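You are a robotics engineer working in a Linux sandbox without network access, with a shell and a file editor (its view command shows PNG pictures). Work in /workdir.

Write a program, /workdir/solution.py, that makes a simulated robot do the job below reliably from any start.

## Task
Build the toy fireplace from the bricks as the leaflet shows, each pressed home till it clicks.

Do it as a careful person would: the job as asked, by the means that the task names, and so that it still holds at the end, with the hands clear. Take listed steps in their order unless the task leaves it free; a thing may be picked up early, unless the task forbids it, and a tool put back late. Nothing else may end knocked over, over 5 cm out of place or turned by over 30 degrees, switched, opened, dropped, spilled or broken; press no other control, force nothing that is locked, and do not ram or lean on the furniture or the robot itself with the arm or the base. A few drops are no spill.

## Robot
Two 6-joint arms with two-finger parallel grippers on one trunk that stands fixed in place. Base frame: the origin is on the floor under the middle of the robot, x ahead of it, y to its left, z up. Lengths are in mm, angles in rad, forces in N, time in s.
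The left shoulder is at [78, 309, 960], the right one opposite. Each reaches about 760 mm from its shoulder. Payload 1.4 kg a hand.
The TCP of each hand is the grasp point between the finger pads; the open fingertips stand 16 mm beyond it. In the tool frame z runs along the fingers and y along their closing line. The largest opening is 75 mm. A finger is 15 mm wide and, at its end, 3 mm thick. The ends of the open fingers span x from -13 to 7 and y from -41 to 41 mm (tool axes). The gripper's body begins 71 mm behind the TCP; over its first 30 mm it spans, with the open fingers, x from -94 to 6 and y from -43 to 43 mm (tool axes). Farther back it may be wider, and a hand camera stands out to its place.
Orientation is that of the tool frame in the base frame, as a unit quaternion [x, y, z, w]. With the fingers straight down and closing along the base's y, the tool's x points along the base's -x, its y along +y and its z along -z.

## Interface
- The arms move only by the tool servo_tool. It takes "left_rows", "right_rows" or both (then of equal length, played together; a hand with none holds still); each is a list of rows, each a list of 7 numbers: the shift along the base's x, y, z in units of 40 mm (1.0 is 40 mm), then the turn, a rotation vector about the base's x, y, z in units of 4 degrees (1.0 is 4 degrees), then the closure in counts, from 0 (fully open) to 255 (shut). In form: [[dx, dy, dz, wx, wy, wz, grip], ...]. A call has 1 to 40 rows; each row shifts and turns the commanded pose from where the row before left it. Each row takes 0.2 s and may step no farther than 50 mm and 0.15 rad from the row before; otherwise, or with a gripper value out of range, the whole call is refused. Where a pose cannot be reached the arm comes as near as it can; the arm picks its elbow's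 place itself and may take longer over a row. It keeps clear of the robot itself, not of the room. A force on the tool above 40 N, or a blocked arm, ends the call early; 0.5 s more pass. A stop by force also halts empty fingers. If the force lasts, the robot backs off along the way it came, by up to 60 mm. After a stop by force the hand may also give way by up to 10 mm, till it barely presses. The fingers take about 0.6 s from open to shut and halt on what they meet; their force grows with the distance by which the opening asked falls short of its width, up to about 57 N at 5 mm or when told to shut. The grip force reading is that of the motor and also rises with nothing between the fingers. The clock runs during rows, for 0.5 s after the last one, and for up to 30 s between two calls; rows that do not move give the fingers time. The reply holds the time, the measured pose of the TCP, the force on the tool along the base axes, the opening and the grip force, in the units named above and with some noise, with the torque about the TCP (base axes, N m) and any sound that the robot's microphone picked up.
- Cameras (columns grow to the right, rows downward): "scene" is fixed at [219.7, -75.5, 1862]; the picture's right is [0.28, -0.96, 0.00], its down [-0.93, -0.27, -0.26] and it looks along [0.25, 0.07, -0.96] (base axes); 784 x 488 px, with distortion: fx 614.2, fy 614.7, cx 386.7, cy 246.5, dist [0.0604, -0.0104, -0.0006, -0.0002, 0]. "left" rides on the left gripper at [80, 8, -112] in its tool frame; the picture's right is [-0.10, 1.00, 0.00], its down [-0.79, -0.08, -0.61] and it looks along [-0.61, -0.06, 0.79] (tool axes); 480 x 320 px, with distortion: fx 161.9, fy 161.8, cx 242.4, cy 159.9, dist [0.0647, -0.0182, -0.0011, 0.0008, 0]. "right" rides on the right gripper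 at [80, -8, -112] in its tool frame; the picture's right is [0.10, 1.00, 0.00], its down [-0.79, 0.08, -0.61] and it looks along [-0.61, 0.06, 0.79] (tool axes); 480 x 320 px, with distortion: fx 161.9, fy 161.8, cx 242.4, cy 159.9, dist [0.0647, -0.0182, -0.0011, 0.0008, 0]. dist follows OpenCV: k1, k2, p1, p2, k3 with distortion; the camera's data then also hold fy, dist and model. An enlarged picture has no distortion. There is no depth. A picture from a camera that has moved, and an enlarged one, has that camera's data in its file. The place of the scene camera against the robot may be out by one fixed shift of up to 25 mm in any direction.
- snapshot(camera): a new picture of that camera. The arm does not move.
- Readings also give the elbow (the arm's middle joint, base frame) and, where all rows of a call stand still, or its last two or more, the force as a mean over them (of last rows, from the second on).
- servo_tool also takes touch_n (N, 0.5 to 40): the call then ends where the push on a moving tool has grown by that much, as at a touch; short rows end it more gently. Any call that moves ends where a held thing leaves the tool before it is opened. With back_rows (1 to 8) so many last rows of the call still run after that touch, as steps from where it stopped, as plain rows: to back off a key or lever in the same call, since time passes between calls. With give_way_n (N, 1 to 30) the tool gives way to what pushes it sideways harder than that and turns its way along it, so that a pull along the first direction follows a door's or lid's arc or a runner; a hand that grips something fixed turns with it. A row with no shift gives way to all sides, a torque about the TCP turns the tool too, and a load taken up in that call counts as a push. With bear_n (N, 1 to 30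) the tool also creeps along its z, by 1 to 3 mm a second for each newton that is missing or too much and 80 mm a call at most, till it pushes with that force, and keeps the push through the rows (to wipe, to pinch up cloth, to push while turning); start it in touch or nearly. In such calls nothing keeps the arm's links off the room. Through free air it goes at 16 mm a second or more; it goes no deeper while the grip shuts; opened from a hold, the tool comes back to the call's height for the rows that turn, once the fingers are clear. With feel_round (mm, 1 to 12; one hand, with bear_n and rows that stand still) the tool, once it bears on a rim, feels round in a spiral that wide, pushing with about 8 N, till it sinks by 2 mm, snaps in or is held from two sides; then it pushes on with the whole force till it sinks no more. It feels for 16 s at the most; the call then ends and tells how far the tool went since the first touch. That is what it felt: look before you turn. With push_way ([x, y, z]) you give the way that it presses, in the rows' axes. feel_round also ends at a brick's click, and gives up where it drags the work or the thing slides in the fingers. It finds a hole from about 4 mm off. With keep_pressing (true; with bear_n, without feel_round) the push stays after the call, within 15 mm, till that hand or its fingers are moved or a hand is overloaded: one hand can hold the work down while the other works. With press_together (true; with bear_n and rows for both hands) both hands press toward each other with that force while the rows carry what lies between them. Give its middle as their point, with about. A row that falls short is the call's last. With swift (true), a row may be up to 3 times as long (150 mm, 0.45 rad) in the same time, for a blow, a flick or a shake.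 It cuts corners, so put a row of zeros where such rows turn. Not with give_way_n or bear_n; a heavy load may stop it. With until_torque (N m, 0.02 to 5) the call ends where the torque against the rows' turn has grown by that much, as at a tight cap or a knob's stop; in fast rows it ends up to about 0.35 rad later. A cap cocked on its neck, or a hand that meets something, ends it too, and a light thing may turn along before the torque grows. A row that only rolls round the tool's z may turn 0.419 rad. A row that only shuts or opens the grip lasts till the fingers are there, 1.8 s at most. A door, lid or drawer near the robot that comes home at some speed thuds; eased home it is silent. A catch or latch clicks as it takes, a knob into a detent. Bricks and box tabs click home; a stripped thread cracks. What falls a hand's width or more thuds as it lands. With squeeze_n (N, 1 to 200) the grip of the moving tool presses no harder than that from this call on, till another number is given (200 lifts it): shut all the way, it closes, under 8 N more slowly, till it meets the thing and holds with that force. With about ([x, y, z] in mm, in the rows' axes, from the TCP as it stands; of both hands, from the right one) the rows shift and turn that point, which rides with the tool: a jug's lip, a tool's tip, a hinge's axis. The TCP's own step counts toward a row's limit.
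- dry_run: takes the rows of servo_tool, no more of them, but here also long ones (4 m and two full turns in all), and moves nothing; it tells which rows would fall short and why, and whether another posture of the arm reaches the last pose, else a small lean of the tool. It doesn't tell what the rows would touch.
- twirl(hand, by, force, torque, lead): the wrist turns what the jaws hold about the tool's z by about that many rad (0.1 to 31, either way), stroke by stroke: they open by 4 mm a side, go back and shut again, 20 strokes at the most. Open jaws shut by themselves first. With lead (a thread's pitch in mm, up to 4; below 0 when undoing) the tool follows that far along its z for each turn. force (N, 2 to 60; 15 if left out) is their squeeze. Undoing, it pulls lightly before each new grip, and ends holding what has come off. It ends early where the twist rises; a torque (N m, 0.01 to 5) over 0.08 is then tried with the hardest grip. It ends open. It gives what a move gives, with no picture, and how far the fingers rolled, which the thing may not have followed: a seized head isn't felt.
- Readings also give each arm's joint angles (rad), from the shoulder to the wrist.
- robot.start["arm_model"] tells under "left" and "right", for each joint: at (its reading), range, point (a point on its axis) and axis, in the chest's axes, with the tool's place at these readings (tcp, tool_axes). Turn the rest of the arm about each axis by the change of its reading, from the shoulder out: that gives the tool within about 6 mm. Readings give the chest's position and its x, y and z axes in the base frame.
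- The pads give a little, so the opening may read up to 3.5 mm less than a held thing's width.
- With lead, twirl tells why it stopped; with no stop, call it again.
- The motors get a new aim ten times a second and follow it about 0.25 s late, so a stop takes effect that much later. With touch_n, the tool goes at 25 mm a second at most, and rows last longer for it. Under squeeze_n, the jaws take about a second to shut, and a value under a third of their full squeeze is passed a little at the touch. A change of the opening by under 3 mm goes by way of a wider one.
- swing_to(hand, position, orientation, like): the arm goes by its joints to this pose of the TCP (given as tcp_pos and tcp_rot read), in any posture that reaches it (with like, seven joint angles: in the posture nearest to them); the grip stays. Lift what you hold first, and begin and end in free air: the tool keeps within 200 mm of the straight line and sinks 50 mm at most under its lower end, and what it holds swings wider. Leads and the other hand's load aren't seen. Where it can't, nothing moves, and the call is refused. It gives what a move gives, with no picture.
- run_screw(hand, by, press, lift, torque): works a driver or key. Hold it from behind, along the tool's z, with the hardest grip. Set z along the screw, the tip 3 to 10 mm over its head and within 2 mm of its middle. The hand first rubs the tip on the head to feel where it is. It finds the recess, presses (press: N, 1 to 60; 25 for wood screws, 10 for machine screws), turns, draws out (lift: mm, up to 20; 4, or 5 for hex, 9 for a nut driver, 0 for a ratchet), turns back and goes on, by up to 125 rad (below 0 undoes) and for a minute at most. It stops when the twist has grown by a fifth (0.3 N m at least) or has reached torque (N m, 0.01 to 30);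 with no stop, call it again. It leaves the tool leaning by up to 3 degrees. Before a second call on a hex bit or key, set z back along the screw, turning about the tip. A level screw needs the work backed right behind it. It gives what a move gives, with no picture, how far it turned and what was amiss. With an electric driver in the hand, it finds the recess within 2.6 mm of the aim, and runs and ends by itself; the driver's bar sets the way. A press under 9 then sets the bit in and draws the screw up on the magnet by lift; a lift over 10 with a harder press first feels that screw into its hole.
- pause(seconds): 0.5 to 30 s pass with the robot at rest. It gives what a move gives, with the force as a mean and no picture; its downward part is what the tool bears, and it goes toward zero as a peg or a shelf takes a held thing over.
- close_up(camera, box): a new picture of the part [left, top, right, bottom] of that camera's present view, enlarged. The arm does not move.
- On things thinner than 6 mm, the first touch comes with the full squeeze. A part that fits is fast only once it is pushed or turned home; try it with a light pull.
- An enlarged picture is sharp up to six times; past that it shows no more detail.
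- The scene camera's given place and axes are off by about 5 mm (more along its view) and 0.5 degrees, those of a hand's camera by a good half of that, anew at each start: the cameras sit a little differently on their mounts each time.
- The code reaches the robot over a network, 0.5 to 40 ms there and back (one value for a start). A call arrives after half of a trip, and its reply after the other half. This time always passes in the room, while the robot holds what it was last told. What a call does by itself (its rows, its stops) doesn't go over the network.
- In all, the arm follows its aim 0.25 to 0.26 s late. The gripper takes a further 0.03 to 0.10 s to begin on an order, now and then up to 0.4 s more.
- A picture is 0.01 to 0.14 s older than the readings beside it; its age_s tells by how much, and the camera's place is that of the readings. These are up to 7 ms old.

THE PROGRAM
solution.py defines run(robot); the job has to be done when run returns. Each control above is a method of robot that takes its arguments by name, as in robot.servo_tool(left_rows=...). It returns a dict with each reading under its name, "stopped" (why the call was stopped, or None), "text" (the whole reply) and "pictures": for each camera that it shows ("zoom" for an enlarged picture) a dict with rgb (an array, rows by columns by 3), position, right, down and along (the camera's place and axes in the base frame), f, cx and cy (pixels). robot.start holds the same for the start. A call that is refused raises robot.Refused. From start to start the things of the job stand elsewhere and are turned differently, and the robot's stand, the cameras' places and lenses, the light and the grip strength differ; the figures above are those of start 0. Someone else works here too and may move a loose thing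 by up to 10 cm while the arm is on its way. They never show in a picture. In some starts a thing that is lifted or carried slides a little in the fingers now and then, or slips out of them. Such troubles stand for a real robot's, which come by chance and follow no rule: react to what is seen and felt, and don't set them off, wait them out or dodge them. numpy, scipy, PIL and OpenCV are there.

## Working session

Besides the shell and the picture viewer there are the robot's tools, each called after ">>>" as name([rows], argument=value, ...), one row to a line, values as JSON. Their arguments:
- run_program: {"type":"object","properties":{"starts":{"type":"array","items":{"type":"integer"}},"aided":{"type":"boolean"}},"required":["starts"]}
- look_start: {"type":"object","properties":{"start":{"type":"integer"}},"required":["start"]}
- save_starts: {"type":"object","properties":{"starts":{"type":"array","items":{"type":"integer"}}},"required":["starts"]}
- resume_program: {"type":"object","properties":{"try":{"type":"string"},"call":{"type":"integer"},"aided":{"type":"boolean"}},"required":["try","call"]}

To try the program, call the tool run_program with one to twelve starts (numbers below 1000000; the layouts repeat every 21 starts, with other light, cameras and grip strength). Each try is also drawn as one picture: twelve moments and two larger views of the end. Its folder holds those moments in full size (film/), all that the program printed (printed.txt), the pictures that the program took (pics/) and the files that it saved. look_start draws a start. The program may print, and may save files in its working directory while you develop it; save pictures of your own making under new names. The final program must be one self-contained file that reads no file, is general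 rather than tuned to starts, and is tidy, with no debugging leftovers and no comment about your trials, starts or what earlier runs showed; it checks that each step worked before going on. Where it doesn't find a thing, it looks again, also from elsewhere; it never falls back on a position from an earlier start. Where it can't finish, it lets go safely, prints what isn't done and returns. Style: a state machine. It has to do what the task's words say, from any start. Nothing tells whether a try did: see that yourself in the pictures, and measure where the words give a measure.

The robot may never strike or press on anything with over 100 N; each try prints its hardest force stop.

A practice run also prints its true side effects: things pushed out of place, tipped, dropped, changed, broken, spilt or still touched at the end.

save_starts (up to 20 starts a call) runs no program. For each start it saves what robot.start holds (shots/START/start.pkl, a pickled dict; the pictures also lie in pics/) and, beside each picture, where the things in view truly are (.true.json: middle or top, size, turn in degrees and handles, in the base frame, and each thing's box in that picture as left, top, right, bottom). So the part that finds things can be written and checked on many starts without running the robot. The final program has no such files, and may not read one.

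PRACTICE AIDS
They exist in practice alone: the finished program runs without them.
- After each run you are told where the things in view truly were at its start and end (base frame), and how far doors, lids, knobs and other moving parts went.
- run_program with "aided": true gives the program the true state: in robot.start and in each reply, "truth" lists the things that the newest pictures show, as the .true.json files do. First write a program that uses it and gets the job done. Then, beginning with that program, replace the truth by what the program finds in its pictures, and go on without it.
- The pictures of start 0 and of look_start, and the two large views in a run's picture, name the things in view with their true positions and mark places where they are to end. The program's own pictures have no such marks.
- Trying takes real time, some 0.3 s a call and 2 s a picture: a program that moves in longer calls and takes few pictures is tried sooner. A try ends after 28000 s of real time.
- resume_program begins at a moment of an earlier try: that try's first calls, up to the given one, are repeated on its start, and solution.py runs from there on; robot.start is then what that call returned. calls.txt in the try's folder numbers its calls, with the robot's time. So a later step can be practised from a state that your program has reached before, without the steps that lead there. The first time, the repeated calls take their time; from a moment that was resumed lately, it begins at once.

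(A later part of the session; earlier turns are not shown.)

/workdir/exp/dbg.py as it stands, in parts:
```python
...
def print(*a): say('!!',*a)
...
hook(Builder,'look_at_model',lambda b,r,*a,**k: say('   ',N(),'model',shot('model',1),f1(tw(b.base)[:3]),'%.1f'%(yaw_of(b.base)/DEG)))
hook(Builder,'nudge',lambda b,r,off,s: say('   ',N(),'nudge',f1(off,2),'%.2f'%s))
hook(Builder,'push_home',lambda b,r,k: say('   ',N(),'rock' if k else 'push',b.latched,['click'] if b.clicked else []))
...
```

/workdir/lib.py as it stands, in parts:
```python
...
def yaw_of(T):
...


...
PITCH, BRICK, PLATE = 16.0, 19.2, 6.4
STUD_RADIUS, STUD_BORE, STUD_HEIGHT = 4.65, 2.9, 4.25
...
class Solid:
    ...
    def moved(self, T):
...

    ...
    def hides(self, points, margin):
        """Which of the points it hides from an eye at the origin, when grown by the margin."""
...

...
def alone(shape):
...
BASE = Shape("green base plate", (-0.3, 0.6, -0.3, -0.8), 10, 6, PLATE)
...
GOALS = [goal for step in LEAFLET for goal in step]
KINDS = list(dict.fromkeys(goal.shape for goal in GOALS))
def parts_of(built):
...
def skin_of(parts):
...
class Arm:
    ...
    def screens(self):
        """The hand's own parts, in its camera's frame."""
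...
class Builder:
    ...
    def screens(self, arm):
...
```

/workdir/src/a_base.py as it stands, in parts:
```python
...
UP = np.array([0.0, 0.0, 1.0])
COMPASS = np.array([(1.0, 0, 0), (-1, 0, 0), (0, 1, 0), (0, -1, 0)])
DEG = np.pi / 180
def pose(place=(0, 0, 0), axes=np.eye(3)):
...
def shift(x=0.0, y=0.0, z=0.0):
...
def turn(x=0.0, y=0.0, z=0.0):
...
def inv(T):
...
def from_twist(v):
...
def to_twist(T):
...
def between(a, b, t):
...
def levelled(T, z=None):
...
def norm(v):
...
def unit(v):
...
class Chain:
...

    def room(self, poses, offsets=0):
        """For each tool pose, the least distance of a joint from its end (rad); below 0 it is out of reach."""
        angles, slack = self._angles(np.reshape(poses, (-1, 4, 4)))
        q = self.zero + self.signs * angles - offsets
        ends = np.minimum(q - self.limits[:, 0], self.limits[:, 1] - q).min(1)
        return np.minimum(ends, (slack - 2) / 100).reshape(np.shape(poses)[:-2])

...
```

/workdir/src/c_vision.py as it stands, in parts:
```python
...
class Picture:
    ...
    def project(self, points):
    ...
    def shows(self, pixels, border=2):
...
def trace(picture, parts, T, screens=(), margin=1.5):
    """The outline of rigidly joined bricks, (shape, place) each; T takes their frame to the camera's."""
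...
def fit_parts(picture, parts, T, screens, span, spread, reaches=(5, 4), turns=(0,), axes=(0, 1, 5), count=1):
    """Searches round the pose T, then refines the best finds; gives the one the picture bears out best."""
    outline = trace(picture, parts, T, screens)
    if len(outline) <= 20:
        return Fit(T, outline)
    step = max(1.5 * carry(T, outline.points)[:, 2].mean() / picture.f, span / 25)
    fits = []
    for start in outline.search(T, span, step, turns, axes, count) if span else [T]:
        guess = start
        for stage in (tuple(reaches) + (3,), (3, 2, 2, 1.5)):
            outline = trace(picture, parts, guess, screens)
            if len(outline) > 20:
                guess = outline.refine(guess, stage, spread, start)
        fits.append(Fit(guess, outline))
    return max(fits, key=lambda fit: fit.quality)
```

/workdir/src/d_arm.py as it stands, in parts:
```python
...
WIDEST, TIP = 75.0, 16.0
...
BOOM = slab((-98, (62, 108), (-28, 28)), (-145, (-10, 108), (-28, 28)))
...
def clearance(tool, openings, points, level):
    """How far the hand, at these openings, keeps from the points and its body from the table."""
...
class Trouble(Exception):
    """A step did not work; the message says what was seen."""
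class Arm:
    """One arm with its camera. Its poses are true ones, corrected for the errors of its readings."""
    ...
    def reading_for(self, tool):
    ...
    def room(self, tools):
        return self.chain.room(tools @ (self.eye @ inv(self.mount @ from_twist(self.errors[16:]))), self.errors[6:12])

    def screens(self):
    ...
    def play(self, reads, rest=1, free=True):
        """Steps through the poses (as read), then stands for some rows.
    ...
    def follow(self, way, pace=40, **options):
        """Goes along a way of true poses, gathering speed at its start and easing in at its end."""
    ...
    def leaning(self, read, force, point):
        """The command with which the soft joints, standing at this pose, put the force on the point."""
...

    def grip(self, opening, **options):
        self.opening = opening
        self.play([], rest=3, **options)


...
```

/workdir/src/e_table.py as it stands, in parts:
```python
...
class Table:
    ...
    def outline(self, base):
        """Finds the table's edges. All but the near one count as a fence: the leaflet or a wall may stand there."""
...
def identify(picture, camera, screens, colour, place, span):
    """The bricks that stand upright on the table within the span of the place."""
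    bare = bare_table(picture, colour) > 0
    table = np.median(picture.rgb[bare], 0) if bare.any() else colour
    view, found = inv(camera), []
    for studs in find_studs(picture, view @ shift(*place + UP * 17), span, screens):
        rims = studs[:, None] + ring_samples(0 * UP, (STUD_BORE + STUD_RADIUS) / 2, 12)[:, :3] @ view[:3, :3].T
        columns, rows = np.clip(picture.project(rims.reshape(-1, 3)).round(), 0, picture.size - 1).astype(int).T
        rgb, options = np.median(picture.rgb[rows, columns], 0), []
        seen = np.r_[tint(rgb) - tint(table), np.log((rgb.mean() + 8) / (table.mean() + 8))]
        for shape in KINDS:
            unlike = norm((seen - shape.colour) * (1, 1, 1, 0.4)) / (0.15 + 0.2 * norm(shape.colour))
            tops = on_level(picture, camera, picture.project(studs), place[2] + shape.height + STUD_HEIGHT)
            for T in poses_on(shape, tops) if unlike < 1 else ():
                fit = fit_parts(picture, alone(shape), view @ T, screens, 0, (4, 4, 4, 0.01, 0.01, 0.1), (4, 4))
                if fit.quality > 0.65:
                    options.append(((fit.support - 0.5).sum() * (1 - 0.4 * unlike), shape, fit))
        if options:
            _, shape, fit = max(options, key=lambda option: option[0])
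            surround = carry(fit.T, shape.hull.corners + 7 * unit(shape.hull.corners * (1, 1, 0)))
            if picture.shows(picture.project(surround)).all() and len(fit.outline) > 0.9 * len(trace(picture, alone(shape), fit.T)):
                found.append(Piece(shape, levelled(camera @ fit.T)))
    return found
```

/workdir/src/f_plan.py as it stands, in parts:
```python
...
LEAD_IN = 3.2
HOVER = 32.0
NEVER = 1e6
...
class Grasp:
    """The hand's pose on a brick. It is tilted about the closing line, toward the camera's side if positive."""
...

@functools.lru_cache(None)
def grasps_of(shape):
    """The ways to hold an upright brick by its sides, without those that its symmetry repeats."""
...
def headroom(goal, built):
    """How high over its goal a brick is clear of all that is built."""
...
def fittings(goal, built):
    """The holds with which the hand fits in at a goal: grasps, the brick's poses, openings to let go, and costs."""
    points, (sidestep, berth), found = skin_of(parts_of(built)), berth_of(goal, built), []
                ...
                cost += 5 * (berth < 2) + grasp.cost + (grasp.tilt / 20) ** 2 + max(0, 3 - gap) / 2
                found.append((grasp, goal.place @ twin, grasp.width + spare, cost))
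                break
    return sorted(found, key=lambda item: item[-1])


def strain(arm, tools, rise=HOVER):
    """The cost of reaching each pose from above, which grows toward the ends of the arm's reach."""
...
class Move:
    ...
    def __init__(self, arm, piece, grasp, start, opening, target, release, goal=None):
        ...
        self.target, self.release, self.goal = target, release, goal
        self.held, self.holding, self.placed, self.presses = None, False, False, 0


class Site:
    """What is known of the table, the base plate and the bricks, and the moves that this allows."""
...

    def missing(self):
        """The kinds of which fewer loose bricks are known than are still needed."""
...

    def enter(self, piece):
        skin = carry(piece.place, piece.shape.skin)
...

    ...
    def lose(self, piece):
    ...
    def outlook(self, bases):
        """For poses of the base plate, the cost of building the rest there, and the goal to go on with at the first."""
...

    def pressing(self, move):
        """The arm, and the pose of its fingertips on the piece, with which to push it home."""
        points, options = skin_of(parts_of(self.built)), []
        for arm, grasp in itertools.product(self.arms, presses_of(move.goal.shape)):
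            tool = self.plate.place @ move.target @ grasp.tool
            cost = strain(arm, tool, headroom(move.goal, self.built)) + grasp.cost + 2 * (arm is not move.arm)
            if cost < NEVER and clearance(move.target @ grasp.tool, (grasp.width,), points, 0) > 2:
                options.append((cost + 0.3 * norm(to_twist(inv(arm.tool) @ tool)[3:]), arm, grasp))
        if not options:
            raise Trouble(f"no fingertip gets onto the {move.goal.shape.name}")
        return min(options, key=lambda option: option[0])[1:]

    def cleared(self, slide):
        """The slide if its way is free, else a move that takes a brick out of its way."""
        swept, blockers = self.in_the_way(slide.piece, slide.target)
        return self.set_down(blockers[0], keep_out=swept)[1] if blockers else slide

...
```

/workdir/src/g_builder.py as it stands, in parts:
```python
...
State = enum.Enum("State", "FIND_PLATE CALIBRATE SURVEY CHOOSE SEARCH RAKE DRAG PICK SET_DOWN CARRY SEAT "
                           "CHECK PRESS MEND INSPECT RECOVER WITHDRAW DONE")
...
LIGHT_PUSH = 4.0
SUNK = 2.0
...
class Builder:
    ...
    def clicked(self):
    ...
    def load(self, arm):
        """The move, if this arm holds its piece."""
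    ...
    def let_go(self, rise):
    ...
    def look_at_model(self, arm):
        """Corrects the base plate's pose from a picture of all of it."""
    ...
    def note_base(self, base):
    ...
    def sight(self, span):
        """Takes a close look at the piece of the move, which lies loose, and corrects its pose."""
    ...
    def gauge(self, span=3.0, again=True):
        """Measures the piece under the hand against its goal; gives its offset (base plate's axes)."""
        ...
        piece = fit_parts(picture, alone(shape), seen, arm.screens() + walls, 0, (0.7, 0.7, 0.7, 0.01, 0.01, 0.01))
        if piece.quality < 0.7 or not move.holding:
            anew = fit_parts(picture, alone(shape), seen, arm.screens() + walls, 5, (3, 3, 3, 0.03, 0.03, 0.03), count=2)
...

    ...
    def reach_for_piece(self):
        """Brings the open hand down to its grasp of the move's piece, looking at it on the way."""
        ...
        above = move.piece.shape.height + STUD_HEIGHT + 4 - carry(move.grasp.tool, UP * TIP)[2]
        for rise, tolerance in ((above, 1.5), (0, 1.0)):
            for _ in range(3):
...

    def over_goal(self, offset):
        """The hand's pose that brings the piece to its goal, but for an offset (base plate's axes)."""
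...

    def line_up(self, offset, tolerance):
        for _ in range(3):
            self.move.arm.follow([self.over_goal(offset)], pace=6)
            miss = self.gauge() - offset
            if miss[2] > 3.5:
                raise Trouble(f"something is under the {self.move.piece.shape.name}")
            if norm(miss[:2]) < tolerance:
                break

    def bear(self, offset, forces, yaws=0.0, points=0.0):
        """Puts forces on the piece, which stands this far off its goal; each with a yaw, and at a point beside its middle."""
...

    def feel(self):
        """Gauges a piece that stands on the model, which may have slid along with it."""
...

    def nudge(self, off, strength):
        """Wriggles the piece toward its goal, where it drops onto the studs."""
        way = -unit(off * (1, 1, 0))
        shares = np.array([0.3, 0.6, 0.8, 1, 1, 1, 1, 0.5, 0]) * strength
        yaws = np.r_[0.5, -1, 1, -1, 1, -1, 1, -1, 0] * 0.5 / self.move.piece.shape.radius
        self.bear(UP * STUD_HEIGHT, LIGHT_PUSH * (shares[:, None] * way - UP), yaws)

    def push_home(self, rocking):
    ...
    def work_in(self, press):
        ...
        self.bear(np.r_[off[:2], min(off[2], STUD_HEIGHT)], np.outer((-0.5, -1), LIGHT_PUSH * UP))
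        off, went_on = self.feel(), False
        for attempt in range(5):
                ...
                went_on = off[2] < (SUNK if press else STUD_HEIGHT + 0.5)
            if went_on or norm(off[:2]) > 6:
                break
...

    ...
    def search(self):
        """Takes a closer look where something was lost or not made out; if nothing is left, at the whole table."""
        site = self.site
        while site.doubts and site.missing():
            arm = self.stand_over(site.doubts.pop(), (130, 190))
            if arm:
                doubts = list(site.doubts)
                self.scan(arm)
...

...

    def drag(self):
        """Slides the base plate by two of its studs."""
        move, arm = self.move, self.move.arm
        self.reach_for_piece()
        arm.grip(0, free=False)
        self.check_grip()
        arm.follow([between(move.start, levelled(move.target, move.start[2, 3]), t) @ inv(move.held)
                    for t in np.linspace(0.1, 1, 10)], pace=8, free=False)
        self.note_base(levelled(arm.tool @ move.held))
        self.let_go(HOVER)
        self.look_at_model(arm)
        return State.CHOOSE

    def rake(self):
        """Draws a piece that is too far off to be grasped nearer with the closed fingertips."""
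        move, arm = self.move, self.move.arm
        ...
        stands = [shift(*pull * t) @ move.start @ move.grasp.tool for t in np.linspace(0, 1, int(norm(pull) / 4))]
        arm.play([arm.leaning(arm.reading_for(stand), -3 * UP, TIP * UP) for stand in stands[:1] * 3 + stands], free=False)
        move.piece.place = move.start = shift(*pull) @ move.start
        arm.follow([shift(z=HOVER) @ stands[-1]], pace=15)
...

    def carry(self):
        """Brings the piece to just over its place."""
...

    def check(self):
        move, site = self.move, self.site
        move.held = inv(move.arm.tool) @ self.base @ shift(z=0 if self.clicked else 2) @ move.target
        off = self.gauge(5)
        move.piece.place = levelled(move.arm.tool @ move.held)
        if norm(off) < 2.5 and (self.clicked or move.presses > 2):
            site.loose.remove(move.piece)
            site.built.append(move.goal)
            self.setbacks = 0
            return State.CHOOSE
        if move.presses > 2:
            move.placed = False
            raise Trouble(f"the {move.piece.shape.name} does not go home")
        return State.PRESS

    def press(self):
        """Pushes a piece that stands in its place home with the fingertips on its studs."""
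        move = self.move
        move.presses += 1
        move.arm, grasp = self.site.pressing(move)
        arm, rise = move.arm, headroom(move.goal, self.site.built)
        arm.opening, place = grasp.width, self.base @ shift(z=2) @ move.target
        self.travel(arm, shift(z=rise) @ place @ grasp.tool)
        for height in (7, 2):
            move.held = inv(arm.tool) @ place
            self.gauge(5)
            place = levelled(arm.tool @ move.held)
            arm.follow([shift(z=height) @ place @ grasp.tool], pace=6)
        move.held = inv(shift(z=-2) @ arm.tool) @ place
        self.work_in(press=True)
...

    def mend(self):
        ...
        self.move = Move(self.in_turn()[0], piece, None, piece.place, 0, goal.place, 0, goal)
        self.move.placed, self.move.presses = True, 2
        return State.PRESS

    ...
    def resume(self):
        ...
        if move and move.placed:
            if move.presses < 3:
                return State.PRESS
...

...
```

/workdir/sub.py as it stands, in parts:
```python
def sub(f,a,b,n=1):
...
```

```bash
cd /workdir && ./py - <<'EOF'
from sub import *
A='src/a_base.py';C='src/c_vision.py';G='src/g_builder.py'; F='src/f_plan.py'; D='src/d_arm.py'; E='src/e_table.py'
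sub(A,"def room(self, poses, offsets=0):","def room(self, poses, offsets=0, reserve=2):")
sub(A,"(slack - 2) / 100","(slack - reserve) / 100")
sub(D,'''        return self.chain.room(tools @ (self.eye @ inv(self.mount @ from_twist(self.errors[16:]))), self.errors[6:12])
''','''        """The joints' room at true poses, with a reserve that keeps the elbow well bent."""
        return self.chain.room(tools @ (self.eye @ inv(self.mount @ from_twist(self.errors[16:]))), self.errors[6:12], 9)
''')
# round bricks show no yaw
sub(C,'''    step = max(1.5 * carry(T, outline.points)''','''    if parts[0][0].form == "round":
        turns, spread = (0,), np.r_[spread[:5], 1e-4]
    step = max(1.5 * carry(T, outline.points)''')
# identify only well inside the span
sub(E,'''            if picture.shows(picture.project(surround)).all() and len(fit.outline) > 0.9 * len(trace(picture, alone(shape), fit.T)):
''','''            if (picture.shows(picture.project(surround)).all()
                    and len(fit.outline) > 0.9 * len(trace(picture, alone(shape), fit.T))
                    and np.abs(carry(camera @ fit.T, shape.corners) - place)[:, :2].max() < span):
''')
sub(G,'''        site = self.site
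        while site.doubts and site.missing():
''','''        site = self.site
        for piece in [piece for piece in site.loose if site.spare(piece.shape) > 0]:
            site.lose(piece)
        while site.doubts and site.missing():
''')
between(F,"    def missing(self):","    def enter(",'''    def spare(self, kind):
        """How many more loose bricks of this kind are known than are still needed."""
        needed = [goal.shape for goal in GOALS if goal not in self.built]
        return sum(piece.shape is kind for piece in self.loose) - needed.count(kind)

    def missing(self):
        return [kind for kind in KINDS if self.spare(kind) < 0]

''')
# presses and stud grips
between(F,"@functools.lru_cache(None)\ndef presses_of","@functools.lru_cache(None)\ndef berth_of",'''def on_tiptoe(spin, tilt, place, width, cost):
    """A grasp in which the lowest parts of the fingertips, rather than their middles, are at the place."""
    return Grasp(spin, tilt, place + carry(turn(z=spin * DEG), (4.5 * np.sign(tilt), 0, 0)), width, cost)


@functools.lru_cache(None)
def presses_of(shape):
    """The ways to stand the fingertips on a brick's studs, each with the point that they bear on."""
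    found, tops = [], shape.studs + UP * STUD_HEIGHT
    for spin, tilt in itertools.product(range(0, 360, 15 if shape.form == "round" else 90), (0, 10, -10, 20, 30)):
        across = tops[:, spin // 90 % 2]
        rows = [tops[across == line] for line in np.unique(across)]
        width = {1: 0, 3: 2 * PITCH - 3}.get(len(rows[0]), PITCH - 3)
        for studs in rows + [tops] * (tilt == 0 and len(rows) % 2 == 0):
            found.append((on_tiptoe(spin, tilt, studs.mean(0), width, 0.5 * (width == 0)), studs.mean(0)))
    return found


STUD_GRIPS = [on_tiptoe(spin, tilt, (x, y, PLATE + 0.6), PITCH + 2 * STUD_RADIUS, np.hypot(x, y) / 60)
              for spin in range(0, 360, 90) for tilt in (0, 10, 20, 30, 40)
              for x, y in (itertools.product((-56, -24, 24, 56), (-32, 0, 32)) if spin % 180 == 0
                           else itertools.product((-64, -32, 0, 32, 64), (-40, -8, 8, 40)))]


''')
between(F,"    def pressing(self, move):","    def cleared(",'''    def pressing(self, move):
        """The arm, and the pose of its fingertips, with which to push the piece home: on its high side if it is cocked."""
        points, options = skin_of(parts_of(self.built)), []
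        high = unit(move.cocked) * min(150 * norm(move.cocked), 12)
        for arm, (grasp, point) in itertools.product(self.arms, presses_of(move.goal.shape)):
            tool = self.plate.place @ move.target @ grasp.tool
            cost = strain(arm, tool, headroom(move.goal, self.built)) + grasp.cost + 2 * (arm is not move.arm)
            cost += norm(point[:2] - high) / 3 + 1.5 * move.presses.count(grasp)
            if cost < NEVER and clearance(move.target @ grasp.tool, (grasp.width,), points, 0) > 2:
                cost += blindness(move.goal, move.target @ grasp.tool, self.built)
                options.append((cost + 0.3 * norm(to_twist(inv(arm.tool) @ tool)[3:]), arm, grasp))
        if not options:
            raise Trouble(f"no fingertip gets onto the {move.goal.shape.name}")
        return min(options, key=lambda option: option[0])[1:]

''')
sub(F,'''@functools.lru_cache(None)
def fittings(''','''def blindness(goal, tool, built):
    """A cost for how much the model hides a brick at its goal from the camera of a hand at this pose."""
    view = shift(*-carry(tool, BOOM.corners.mean(0) * (0, 0, 0) + (80, 0, -112)))
    tops = carry(view @ goal.place, (goal.shape.studs[:, None] + COMPASS * 6).reshape(-1, 3) + UP * STUD_HEIGHT)
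    hidden = [other.shape.hull.moved(view @ other.place).hides(tops, -0.5) for other in built]
    return 12 * np.any(hidden, 0).mean()


@functools.lru_cache(None)
def fittings(''')
sub(F,"BOOM.corners.mean(0) * (0, 0, 0) + (80, 0, -112)","(80, 0, -112)")
sub(F,"                found.append((grasp, goal.place @ twin, grasp.width + spare, cost))","                found.append((grasp, goal.place @ twin, grasp.width + spare, cost + blindness(goal, tool, built)))")
sub(F,"        self.held, self.holding, self.placed, self.presses = None, False, False, 0\n","        self.held, self.holding, self.placed = None, False, False\n        self.presses, self.chances, self.cocked = [], 6, np.zeros(2)\n")
between(G,"    def check(self):","        arm, rise = move.arm",'''    def check(self):
        """Looks at the piece with the hand off it: it has to lie flush in its place and to have clicked."""
        move, site = self.move, self.site
        move.held = inv(move.arm.tool) @ self.base @ shift(z=0 if self.clicked else 2) @ move.target
        off = self.gauge(5)
        move.cocked = (inv(self.base) @ move.arm.tool @ move.held)[2, :2]
        move.piece.place = levelled(move.arm.tool @ move.held)
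        if norm(off) < 2.5 and (self.clicked or not move.chances):
            site.loose.remove(move.piece)
            site.built.append(move.goal)
            self.setbacks = 0
            return State.CHOOSE
        if not move.chances:
            raise Trouble(f"the {move.piece.shape.name} does not go home")
        return State.PRESS

    def press(self):
        """Pushes a piece that stands in its place home with the fingertips on its studs."""
        move = self.move
        move.chances -= 1
        move.arm, grasp = self.site.pressing(move)
        move.presses.append(grasp)
''')
sub(G,"self.move.placed, self.move.presses = True, 2","self.move.placed, self.move.chances = True, 1")
sub(G,"            if move.presses < 3:","            if move.chances:")
sub(G,'''        for height in (7, 2):
            move.held = inv(arm.tool) @ place
            self.gauge(5)
            place = levelled(arm.tool @ move.held)
            arm.follow([shift(z=height) @ place @ grasp.tool], pace=6)
''','''        for height in (7, 2, 2):
            move.held = inv(arm.tool) @ place
            self.gauge(5)
            place = levelled(arm.tool @ move.held)
            if norm((shift(z=height) @ place @ grasp.tool - arm.tool)[:3, 3]) > 1.6:
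                arm.follow([shift(z=height) @ place @ grasp.tool], pace=6)
''')
# drag
between(G,"    def drag(self):","    def rake(self):",'''    def drag(self):
        """Slides the base plate by two of its studs."""
        move, arm = self.move, self.move.arm
        self.reach_for_piece()
        stand = levelled(move.start, move.start[2, 3] + (move.grasp.tool - inv(move.held))[2, 3])
        way = [between(stand, levelled(move.target, stand[2, 3]), t) @ inv(move.held) for t in np.linspace(0, 1, 34)]
        arm.stroke(way[:1])
        arm.grip(move.grasp.width - 3.5, free=False)
        arm.stroke(way)
        self.note_base(levelled(arm.tool @ move.held))
        self.let_go(HOVER)
        self.look_at_model(arm)
        return State.CHOOSE

''')
sub(G,'''        arm.play([arm.leaning(arm.reading_for(stand), -3 * UP, TIP * UP) for stand in stands[:1] * 3 + stands], free=False)
''','''        arm.stroke(stands[:1] * 3 + stands)
''')
sub(D,'''    def grip(self, opening''','''    def stroke(self, way):
        """Goes along a way of true poses, bearing down lightly with the fingertips."""
        self.play([self.leaning(self.reading_for(tool), -3 * UP, TIP * UP) for tool in way], free=False)

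    def grip(self, opening''')
# approach tolerances
between(G,"        for rise, tolerance in ((above, 1.5), (0, 1.0)):","    def over_goal(",'''        leeway = np.array([1.6, min(1.6, (move.opening - move.grasp.width) / 3), 1 + move.piece.shape.height / 40])
        for rise, slack in ((above, (1.5, 1.2, 3)), (0, 1)):
            for attempt in range(5):
                arm.follow([shift(z=rise) @ move.start @ move.grasp.tool], pace=8)
                self.sight(3)
                miss = (inv(shift(z=rise) @ move.start @ move.grasp.tool) @ arm.tool)[:3, 3]
                if (np.abs(miss) < leeway * slack * (1 + attempt / 5)).all():
                    break
        move.held = inv(arm.tool) @ move.start
        if norm(miss) > 4:
            raise Trouble(f"the fingers do not get down beside the {move.piece.shape.name}")

''')
between(G,"    def line_up(","    def bear(",'''    def line_up(self, offset, tolerance):
        for attempt in range(3):
            self.move.arm.follow([self.over_goal(offset)], pace=6)
            miss = self.gauge() - offset
            if miss[2] > (3.5 if attempt else 6):
                raise Trouble(f"something is under the {self.move.piece.shape.name}")
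            if norm(miss[:2]) < tolerance and miss[2] < 3.5:
                break

''')
# nudges
sub(G,'''        shares = np.array([0.3, 0.6, 0.8, 1, 1, 1, 1, 0.5, 0]) * strength
        yaws = np.r_[0.5, -1, 1, -1, 1, -1, 1, -1, 0] * 0.5 / self.move.piece.shape.radius
        self.bear(UP * STUD_HEIGHT, LIGHT_PUSH * (shares[:, None] * way - UP), yaws)
''','''        shares = np.array([0, 0, 0.3, 0.6, 0.8, 1, 1, 1, 1, 0.5, 0]) * strength
        loads = np.r_[[0.0 if pushed else 1.0] * 2, np.ones(9)]
        yaws = np.r_[0, 0, 0.5, -1, 1, -1, 1, -1, 1, -1, 0] * 0.5 / self.move.piece.shape.radius
        self.bear(UP * STUD_HEIGHT, LIGHT_PUSH * (np.outer(shares, way) - np.outer(loads, UP)), yaws)
''')
sub(G,'''    def nudge(self, off, strength):
        """Wriggles the piece toward its goal, where it drops onto the studs."""''','''    def nudge(self, off, strength, pushed):
        """Wriggles the piece toward its goal, where it drops onto the studs. After a push the arm first unloads."""''')
between(G,"        off, went_on = self.feel(), False","            if went_on or norm",'''        off, went_on, pushed = self.feel(), False, False
        for attempt in range(6):
            if off[2] > SUNK and (attempt or off[2] > LEAD_IN + 0.3 or norm(off[:2]) > 0.5):
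                self.nudge(off, 0.36 + 0.07 * attempt, pushed)
                off = self.feel()
            pushed = off[2] < SUNK or norm(off[:2]) < (1.2 if off[2] < LEAD_IN + 0.3 or attempt > 2 else 0.55)
            if pushed:
                for rocking in (False, True) if press else ():
                    if not self.clicked and (off[2] < SUNK or not rocking):
                        self.push_home(rocking)
                        off = 0 * UP if self.clicked else self.feel()
            went_on = self.clicked or (pushed and off[2] < (SUNK if press else STUD_HEIGHT + 0.5))
''')
# hidden piece
sub(G,'''        if piece.quality < 0.7 or not move.holding:''','''        if len(piece.outline) < 40:
            piece.T, piece.quality = seen, 1
        elif piece.quality < 0.7 or not move.holding:''')
sub('exp/dbg.py',"lambda b,r,off,s:","lambda b,r,off,s,p:")
EOF
./build.sh rec dbg cfg; cat > tmp/a3.py <<'EOF'
from dev import *
for s in range(20):
    st=pickle.load(open(f'/workdir/shots/{s}/start.pkl','rb'))
    arms=[Arm(types.SimpleNamespace(start=st),h,[]) for h in('right','left')]
    p=None
    for f in glob.glob(f'/workdir/shots/{s}/pics/*.true.json'):
        j=json.load(open(f)); t=j if isinstance(j,list) else j.get('things',j)
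        for x in t:
            if x['name']=='green base plate': p=x
    if s==0: print(p)
    m=p['middle']; yaw=[v for k,v in p.items() if 'turn' in k][0]
    B=shift(m[0],m[1],740)@turn(z=yaw*DEG)
    site=Site(arms,B); ways=B@BASE.twins
    print(s,m[:2],yaw,'r %.0f'%min(norm(np.array(m[:2])-a.chain.foot) for a in arms),site.outlook(ways)[0][np.argsort(-ways[:,0,1])])
EOF
./py tmp/a3.py
```

```text
{'name': 'green base plate', 'centre': [513.0, -189.0, 745.0], 'size': [160.0, 96.0, 11.0], 'yaw': 11.0, 'tilt': 0, 'foot_top_z': [740.0, 751.0], 'box': [-8, 183, 23, 211]}Traceback (most recent call last):
  File "/workdir/tmp/a3.py", line 11, in <module>
    m=p['middle']; yaw=[v for k,v in p.items() if 'turn' in k][0]
      ~^^^^^^^^^^
KeyError: 'middle'
```

```bash
cd /workdir && sed -i "s/m=p\['middle'\].*/m=p['centre']; yaw=p['yaw']/; /if s==0/d" tmp/a3.py && ./py tmp/a3.py
```

```text
0 [513.0, -189.0] 11.0 r 466 [13.07 13.1 ]
1 [524.0, -258.0] -167.0 r 466 [11.92 12.63]
2 [531.0, -170.0] -89.0 r 489 [11.87 14.76]
3 [506.0, -114.0] 97.0 r 483 [ 9.38 14.17]
4 [402.0, 6.0] 176.0 r 451 [5.35 5.64]
5 [546.0, -180.0] 179.0 r 501 [26.32 30.1 ]
6 [483.0, -186.0] -92.0 r 438 [5.04 5.33]
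7 [549.0, 90.0] -93.0 r 532 [7000026.38      38.39]
8 [391.0, -15.0] -90.0 r 437 [7.66 5.22]
9 [548.0, -183.0] -108.0 r 502 [21.97 24.42]
10 [552.0, -141.0] 98.0 r 517 [7000018.24 1000020.39]
11 [473.0, -53.0] 159.0 r 481 [18.26 13.63]
12 [547.0, -202.0] -91.0 r 497 [2000016.14      15.37]
13 [486.0, -8.0] 125.0 r 516 [25.71 23.31]
14 [489.0, -51.0] -96.0 r 496 [22.39 20.05]
15 [592.0, -96.0] -174.0 r 570 [7000027.57 6000033.07]
16 [664.0, -100.0] 77.0 r 636 [19000000. 19000000.]
17 [531.0, -120.0] -89.0 r 504 [19.05 18.16]
18 [396.0, 24.0] 168.0 r 435 [3.65 4.94]
19 [472.0, 76.0] 42.0 r 469 [7.11 6.81]
```

```bash
cd /workdir && cat > tmp/a4.py <<'EOF'
from dev import *
st=pickle.load(open(f'/workdir/shots/0/start.pkl','rb'))
a=Arm(types.SimpleNamespace(start=st),'right',[])
def vis(goal,grasp,place,built,z):
    tool=shift(z=z)@place@grasp.tool; cam=tool@a.mount; a.width=grasp.width
    walls=[s.moved(inv(cam)@g.place) for g in built for s in g.shape.solids]
    return len(trace(a.view,alone(goal.shape),inv(cam)@shift(z=z)@place,a.screens()+walls))
for i in map(int,sys.argv[1:]):
    g=GOALS[i]; built=frozenset(GOALS[:i]); seen={}
    print(g.shape.name)
    for grasp,place,rel,cost in fittings(g,built):
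        side=round(yaw_of(place@turn(z=grasp.spin*DEG))/DEG)
        seen[side]=seen.get(side,0)+1
        if seen[side]<=3: print('  facing',side,'tilt',grasp.tilt,carry(grasp.tool,UP*TIP),'rel %.0f cost %.1f blind %.1f'%(rel,cost,blindness(g,place@grasp.tool,built)),vis(g,grasp,place,built,0),vis(g,grasp,place,built,3.3))
EOF
./py tmp/a4.py 2 3 4 5 6 10
```

```text
orange sloped brick
  facing -90 tilt -20 [0.   0.   9.89] rel 41 cost 1.4 blind 0.0 124 128
  facing -90 tilt -20 [6.   0.   9.89] rel 41 cost 1.7 blind 0.0 144 146
  facing -90 tilt -20 [-6.    0.    9.89] rel 41 cost 1.7 blind 0.0 109 113
  facing 90 tilt 20 [ 6.   -0.    9.89] rel 41 cost 1.7 blind 0.0 164 164
  facing 90 tilt 20 [ 6.   -0.   15.19] rel 41 cost 2.5 blind 0.0 170 170
  facing 90 tilt 30 [ 0.  0. 11.] rel 41 cost 3.4 blind 0.0 175 175
beige 2x3 plate
  facing 90 tilt 0 [0. 0. 3.] rel 57 cost 0.5 blind 0.0 341 353
  facing -90 tilt 0 [0. 0. 3.] rel 57 cost 0.5 blind 0.0 319 335
  facing 180 tilt 0 [0. 0. 3.] rel 41 cost 0.7 blind 0.0 304 319
  facing 90 tilt 10 [0.   6.   4.22] rel 57 cost 0.8 blind 0.0 343 351
  facing -90 tilt 10 [0.   6.   4.22] rel 57 cost 0.8 blind 0.0 317 333
  facing -90 tilt -10 [-0.   -6.    4.22] rel 57 cost 0.8 blind 0.0 314 330
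  facing 90 tilt 0 [-0. -6.  3.] rel 57 cost 0.8 blind 0.0 329 340
  facing 180 tilt 0 [6. 0. 3.] rel 41 cost 0.8 blind 0.0 314 331
  facing 180 tilt -10 [0.   0.   4.22] rel 41 cost 1.0 blind 0.0 310 325
  facing 0 tilt 10 [-6.    0.    4.22] rel 41 cost 1.3 blind 0.0 306 315
  facing 0 tilt 0 [-6.  0.  3.] rel 37 cost 1.7 blind 0.0 312 317
  facing 0 tilt 20 [-6.    0.    5.39] rel 41 cost 2.4 blind 0.0 303 313
beige 2x3 plate
  facing 0 tilt 0 [0. 0. 3.] rel 41 cost 0.7 blind 0.0 248 290
  facing 0 tilt 0 [6. 0. 3.] rel 41 cost 0.8 blind 0.0 258 302
  facing 0 tilt -10 [0.   0.   4.22] rel 41 cost 1.1 blind 0.0 254 296
  facing 180 tilt 10 [-6.    0.    4.22] rel 41 cost 1.3 blind 0.0 301 315
  facing 180 tilt 20 [-6.    0.    5.39] rel 41 cost 2.4 blind 0.0 302 313
  facing 180 tilt 20 [0.   0.   5.39] rel 37 cost 2.8 blind 0.0 306 317
red 2x2 brick
  facing -90 tilt 0 [0.  0.  7.5] rel 41 cost 0.0 blind 0.0 238 238
  facing -90 tilt -10 [0.   0.   8.72] rel 41 cost 0.4 blind 0.0 249 249
  facing -90 tilt 10 [0.   0.   8.72] rel 41 cost 0.4 blind 0.0 229 229
  facing 180 tilt -10 [6.   0.   8.72] rel 41 cost 0.7 blind 0.0 248 251
  facing 180 tilt 0 [ 6.   0.  12.8] rel 41 cost 1.1 blind 0.0 239 242
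  facing 180 tilt -10 [ 0.    0.   14.02] rel 41 cost 1.2 blind 0.0 235 238
  facing 0 tilt 20 [-6.    0.    9.89] rel 41 cost 1.7 blind 0.0 227 227
  facing 90 tilt 20 [-6.    0.    9.89] rel 41 cost 1.7 blind 0.0 205 209
  facing 0 tilt 20 [-6.    0.   15.19] rel 41 cost 2.5 blind 0.0 237 237
  facing 90 tilt 20 [-6.    0.   15.19] rel 41 cost 2.5 blind 0.0 216 220
  facing 90 tilt 30 [ 0.  0. 11.] rel 41 cost 3.4 blind 0.0 216 219
  facing 0 tilt 30 [ 0.  0. 11.] rel 41 cost 3.7 blind 0.0 239 239
red 2x2 brick
  facing -90 tilt 0 [0.  0.  7.5] rel 41 cost 0.0 blind 0.0 235 235
  facing -90 tilt -10 [0.   0.   8.72] rel 41 cost 0.4 blind 0.0 245 245
  facing -90 tilt 10 [0.   0.   8.72] rel 41 cost 0.4 blind 0.0 227 227
  facing 0 tilt -10 [6.   0.   8.72] rel 41 cost 0.7 blind 0.0 252 255
  facing 0 tilt 0 [ 6.   0.  12.8] rel 41 cost 1.1 blind 0.0 245 248
  facing 0 tilt -10 [ 0.    0.   14.02] rel 41 cost 1.2 blind 0.0 238 241
  facing 90 tilt 20 [-6.    0.    9.89] rel 41 cost 1.7 blind 0.0 205 208
  facing 180 tilt 20 [-6.    0.    9.89] rel 41 cost 1.7 blind 0.0 228 228
  facing 90 tilt 20 [-6.    0.   15.19] rel 41 cost 2.5 blind 0.0 215 218
  facing 180 tilt 20 [-6.    0.   15.19] rel 41 cost 2.5 blind 0.0 239 239
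  facing 90 tilt 30 [ 0.  0. 11.] rel 41 cost 3.4 blind 0.0 217 220
  facing 180 tilt 30 [ 0.  0. 11.] rel 41 cost 3.7 blind 0.0 240 240
white 1x2 brick
  facing 180 tilt 0 [0.  3.5 7.5] rel 41 cost 0.2 blind 0.0 98 130
  facing 180 tilt 10 [0.   3.5  8.72] rel 41 cost 0.5 blind 0.0 86 116
  facing 180 tilt -10 [0.   3.5  8.72] rel 41 cost 0.5 blind 0.0 103 135
  facing 0 tilt 10 [-0.   -3.5  14.02] rel 41 cost 1.9 blind 0.0 106 149
  facing 0 tilt 20 [-0.   -3.5   9.89] rel 41 cost 2.2 blind 0.0 100 140
  facing 0 tilt 20 [-0.   -3.5  15.19] rel 41 cost 2.4 blind 0.0 108 149
```

```bash
cd /workdir && (./py tmp/pl2.py 12 13 > tmp/o1.txt 2>&1 & ./py tmp/pl2.py 19 16 > tmp/o2.txt 2>&1; wait); cat tmp/o1.txt tmp/o2.txt | grep -v ' place ' | cut -c1-130
```

```text
===== 12 [ 547.19 -206.54  739.67    0.      0.     88.81] [] [     15.24 2000014.95]
  relay black 1x4 brick      left  spin 0 tilt 10 [0.   0.   8.72] [534. 241.] [400. -60. -90.] 0.5s
  relay orange sloped brick  right spin 180 tilt 20 [0.   0.   9.89] [ 477. -597.] [ 500. -520.   60.] 0.7s
  relay beige 2x3 plate      left  spin 0 tilt 40 [0.  0.  7.5] [705. 215.] [400. -80.  30.] 0.6s
  relay white arch           right spin 0 tilt 40 [ 0.  0. 12.] [ 674. -247.] [ 460. -380.   75.] 0.4s
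  rake  white 1x2 brick      left  spin 0 tilt 0 [-3.98  0.41 23.45] [732.  37.] [611.  85. 165.] 1.0s
  relay white 1x2 brick      left  spin 0 tilt 30 [ 0.  0. 11.] [611.  85.] [ 420. -100.  -45.] 0.7s
  relay brown 2x4 plate      left  spin 0 tilt 10 [0.   0.   4.22] [494.  50.] [460.  20. -75.] 0.4s
  relay grey sloped brick    right spin 180 tilt 30 [ 0.  0. 11.] [ 637. -373.] [ 560. -360. -105.] 0.8s
  relay yellow round brick   right spin 0 tilt 40 [-1.5  0.  12. ] [ 653. -129.] [500. -60.   0.] 0.6s
===== 13 [486.2  -11.74 738.54   0.     0.   124.58] ['grey sloped brick'] [22.58 26.21]
  drag  green base plate     left  spin 90 tilt 0 [32. -8.  7.] [486. -12.] [446. -12. 125.] 4.6s
     -> [4.38 9.07]
  rake  beige 2x3 plate      right spin 0 tilt 0 [ 1.58 -3.68 10.65] [678. -22.] [591. -28.  91.] 0.8s
  rake  beige 2x3 plate      right spin 0 tilt 0 [ 1.76 -3.59 10.65] [591. -28.] [551. -49.  91.] 1.2s
  relay beige 2x3 plate      right spin 90 tilt 20 [0.   0.   5.39] [551. -49.] [ 380. -120.    0.] 0.5s
  relay red 2x2 brick        left  spin 0 tilt 0 [0.  0.  7.5] [434. 157.] [ 360. -100.   45.] 1.2s
  relay red 2x2 brick        right spin 0 tilt 30 [ 0.  0. 11.] [617. -93.] [ 360. -100.   30.] 0.9s
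  relay red 2x2 brick        left  spin 0 tilt 40 [ 0.  0. 12.] [682. 306.] [ 360. -100.   30.] 0.7s
  relay red 2x2 brick        left  spin 0 tilt 40 [-6.  0. 12.] [649.  91.] [480. 140.  15.] 0.4s
  relay white 1x2 brick      left  spin 90 tilt -10 [0.   0.   8.72] [561. 114.] [ 360.  120. -105.] 1.2s
  NONE grey sloped brick []
===== 19 [472.28  73.9  740.16   0.     0.    41.65] ['grey sloped brick'] [6.93 7.42]
  rake  black 1x4 brick      left  spin 0 tilt 0 [ 2.38 -3.21 23.45] [676. 151.] [632. 161.  40.] 0.8s
  rake  black 1x4 brick      left  spin 0 tilt 0 [ 2.38 -3.21 23.45] [632. 161.] [592. 141.  40.] 1.0s
  relay black 1x4 brick      left  spin 0 tilt 30 [ 0.  0. 11.] [592. 141.] [380. 160. -30.] 0.5s
  rake  beige 2x3 plate      left  spin 0 tilt 0 [-2.71 -2.95 10.65] [751. 363.] [648. 354. 138.] 0.9s
  relay beige 2x3 plate      left  spin 90 tilt 40 [0.  0.  7.5] [648. 354.] [380. 160. 180.] 0.7s
  rake  red 2x2 brick        left  spin 0 tilt 0 [-0.93 -3.89 23.45] [644.  68.] [602.  84.  82.] 1.0s
  relay red 2x2 brick        left  spin 0 tilt 30 [ 0.  0. 11.] [602.  84.] [380. 160.  60.] 0.5s
  relay white arch           right spin 0 tilt -10 [0.   0.   8.72] [ 583. -163.] [ 400. -100.   60.] 0.4s
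  NONE grey sloped brick []
  NONE grey sloped brick []
  relay grey 2x2 brick       right spin 0 tilt 0 [0.  0.  7.5] [ 480. -321.] [400. -80.  60.] 0.6s
===== 16 [673.52 -97.75 738.06   0.     0.    77.46] ['white arch'] [19000000. 19000000.]
  relay beige 2x3 plate      right spin 90 tilt 0 [0. 0. 3.] [ 481. -108.] [440.  20.  60.] 6.4s
  relay beige 2x3 plate      right spin 0 tilt 0 [0. 0. 3.] [ 461. -248.] [ 460. -320.   30.] 6.3s
  drag  green base plate     right spin 90 tilt 30 [ 64.  -35.5  10.5] [674. -98.] [ 494. -178. -103.] 5.1s
     -> [7.86 5.96]
  rake  orange sloped brick  right spin 0 tilt 0 [-7.31  3.94 23.45] [ 672. -260.] [ 627. -263.  -75.] 0.9s
  rake  orange sloped brick  right spin 0 tilt 0 [-7.31  3.94 23.45] [ 627. -263.] [ 582. -267.  -75.] 1.1s
  relay orange sloped brick  right spin 180 tilt 0 [0.  0.  7.5] [ 582. -267.] [ 540. -320.  105.] 0.5s
  relay red 2x2 brick        left  spin 0 tilt 20 [0.   0.   9.89] [609. 212.] [460. -20.   0.] 0.8s
  relay red 2x2 brick        left  spin 0 tilt 30 [ 0.  0. 11.] [635. 284.] [460. -20. -30.] 0.9s
  relay red 2x2 brick        left  spin 0 tilt 40 [ 0.  0. 12.] [628.  68.] [ 460.  -20. -105.] 0.8s
  rake  red 2x2 brick        right spin 0 tilt 0 [ 2.3  -3.27 23.45] [ 735. -402.] [ 644. -388.   46.] 0.9s
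  NONE white arch []
  relay white 1x2 brick      left  spin 0 tilt 0 [0.  0.  7.5] [452. 241.] [ 460.    0. -135.] 0.5s
  relay brown 2x4 plate      left  spin 0 tilt 10 [0.   0.   4.22] [510.  85.] [460.   0. -60.] 0.5s
  relay brown 2x4 plate      left  spin 0 tilt 10 [0.   0.   4.22] [534. 297.] [460.   0. -60.] 0.3s
  relay grey sloped brick    right spin 180 tilt 20 [0.   0.   9.89] [ 543. -494.] [ 500. -340. -105.] 0.5s
  relay yellow round brick   left  spin 0 tilt 20 [-1.5   0.    9.89] [575. 145.] [480. -20.   0.] 0.4s
```

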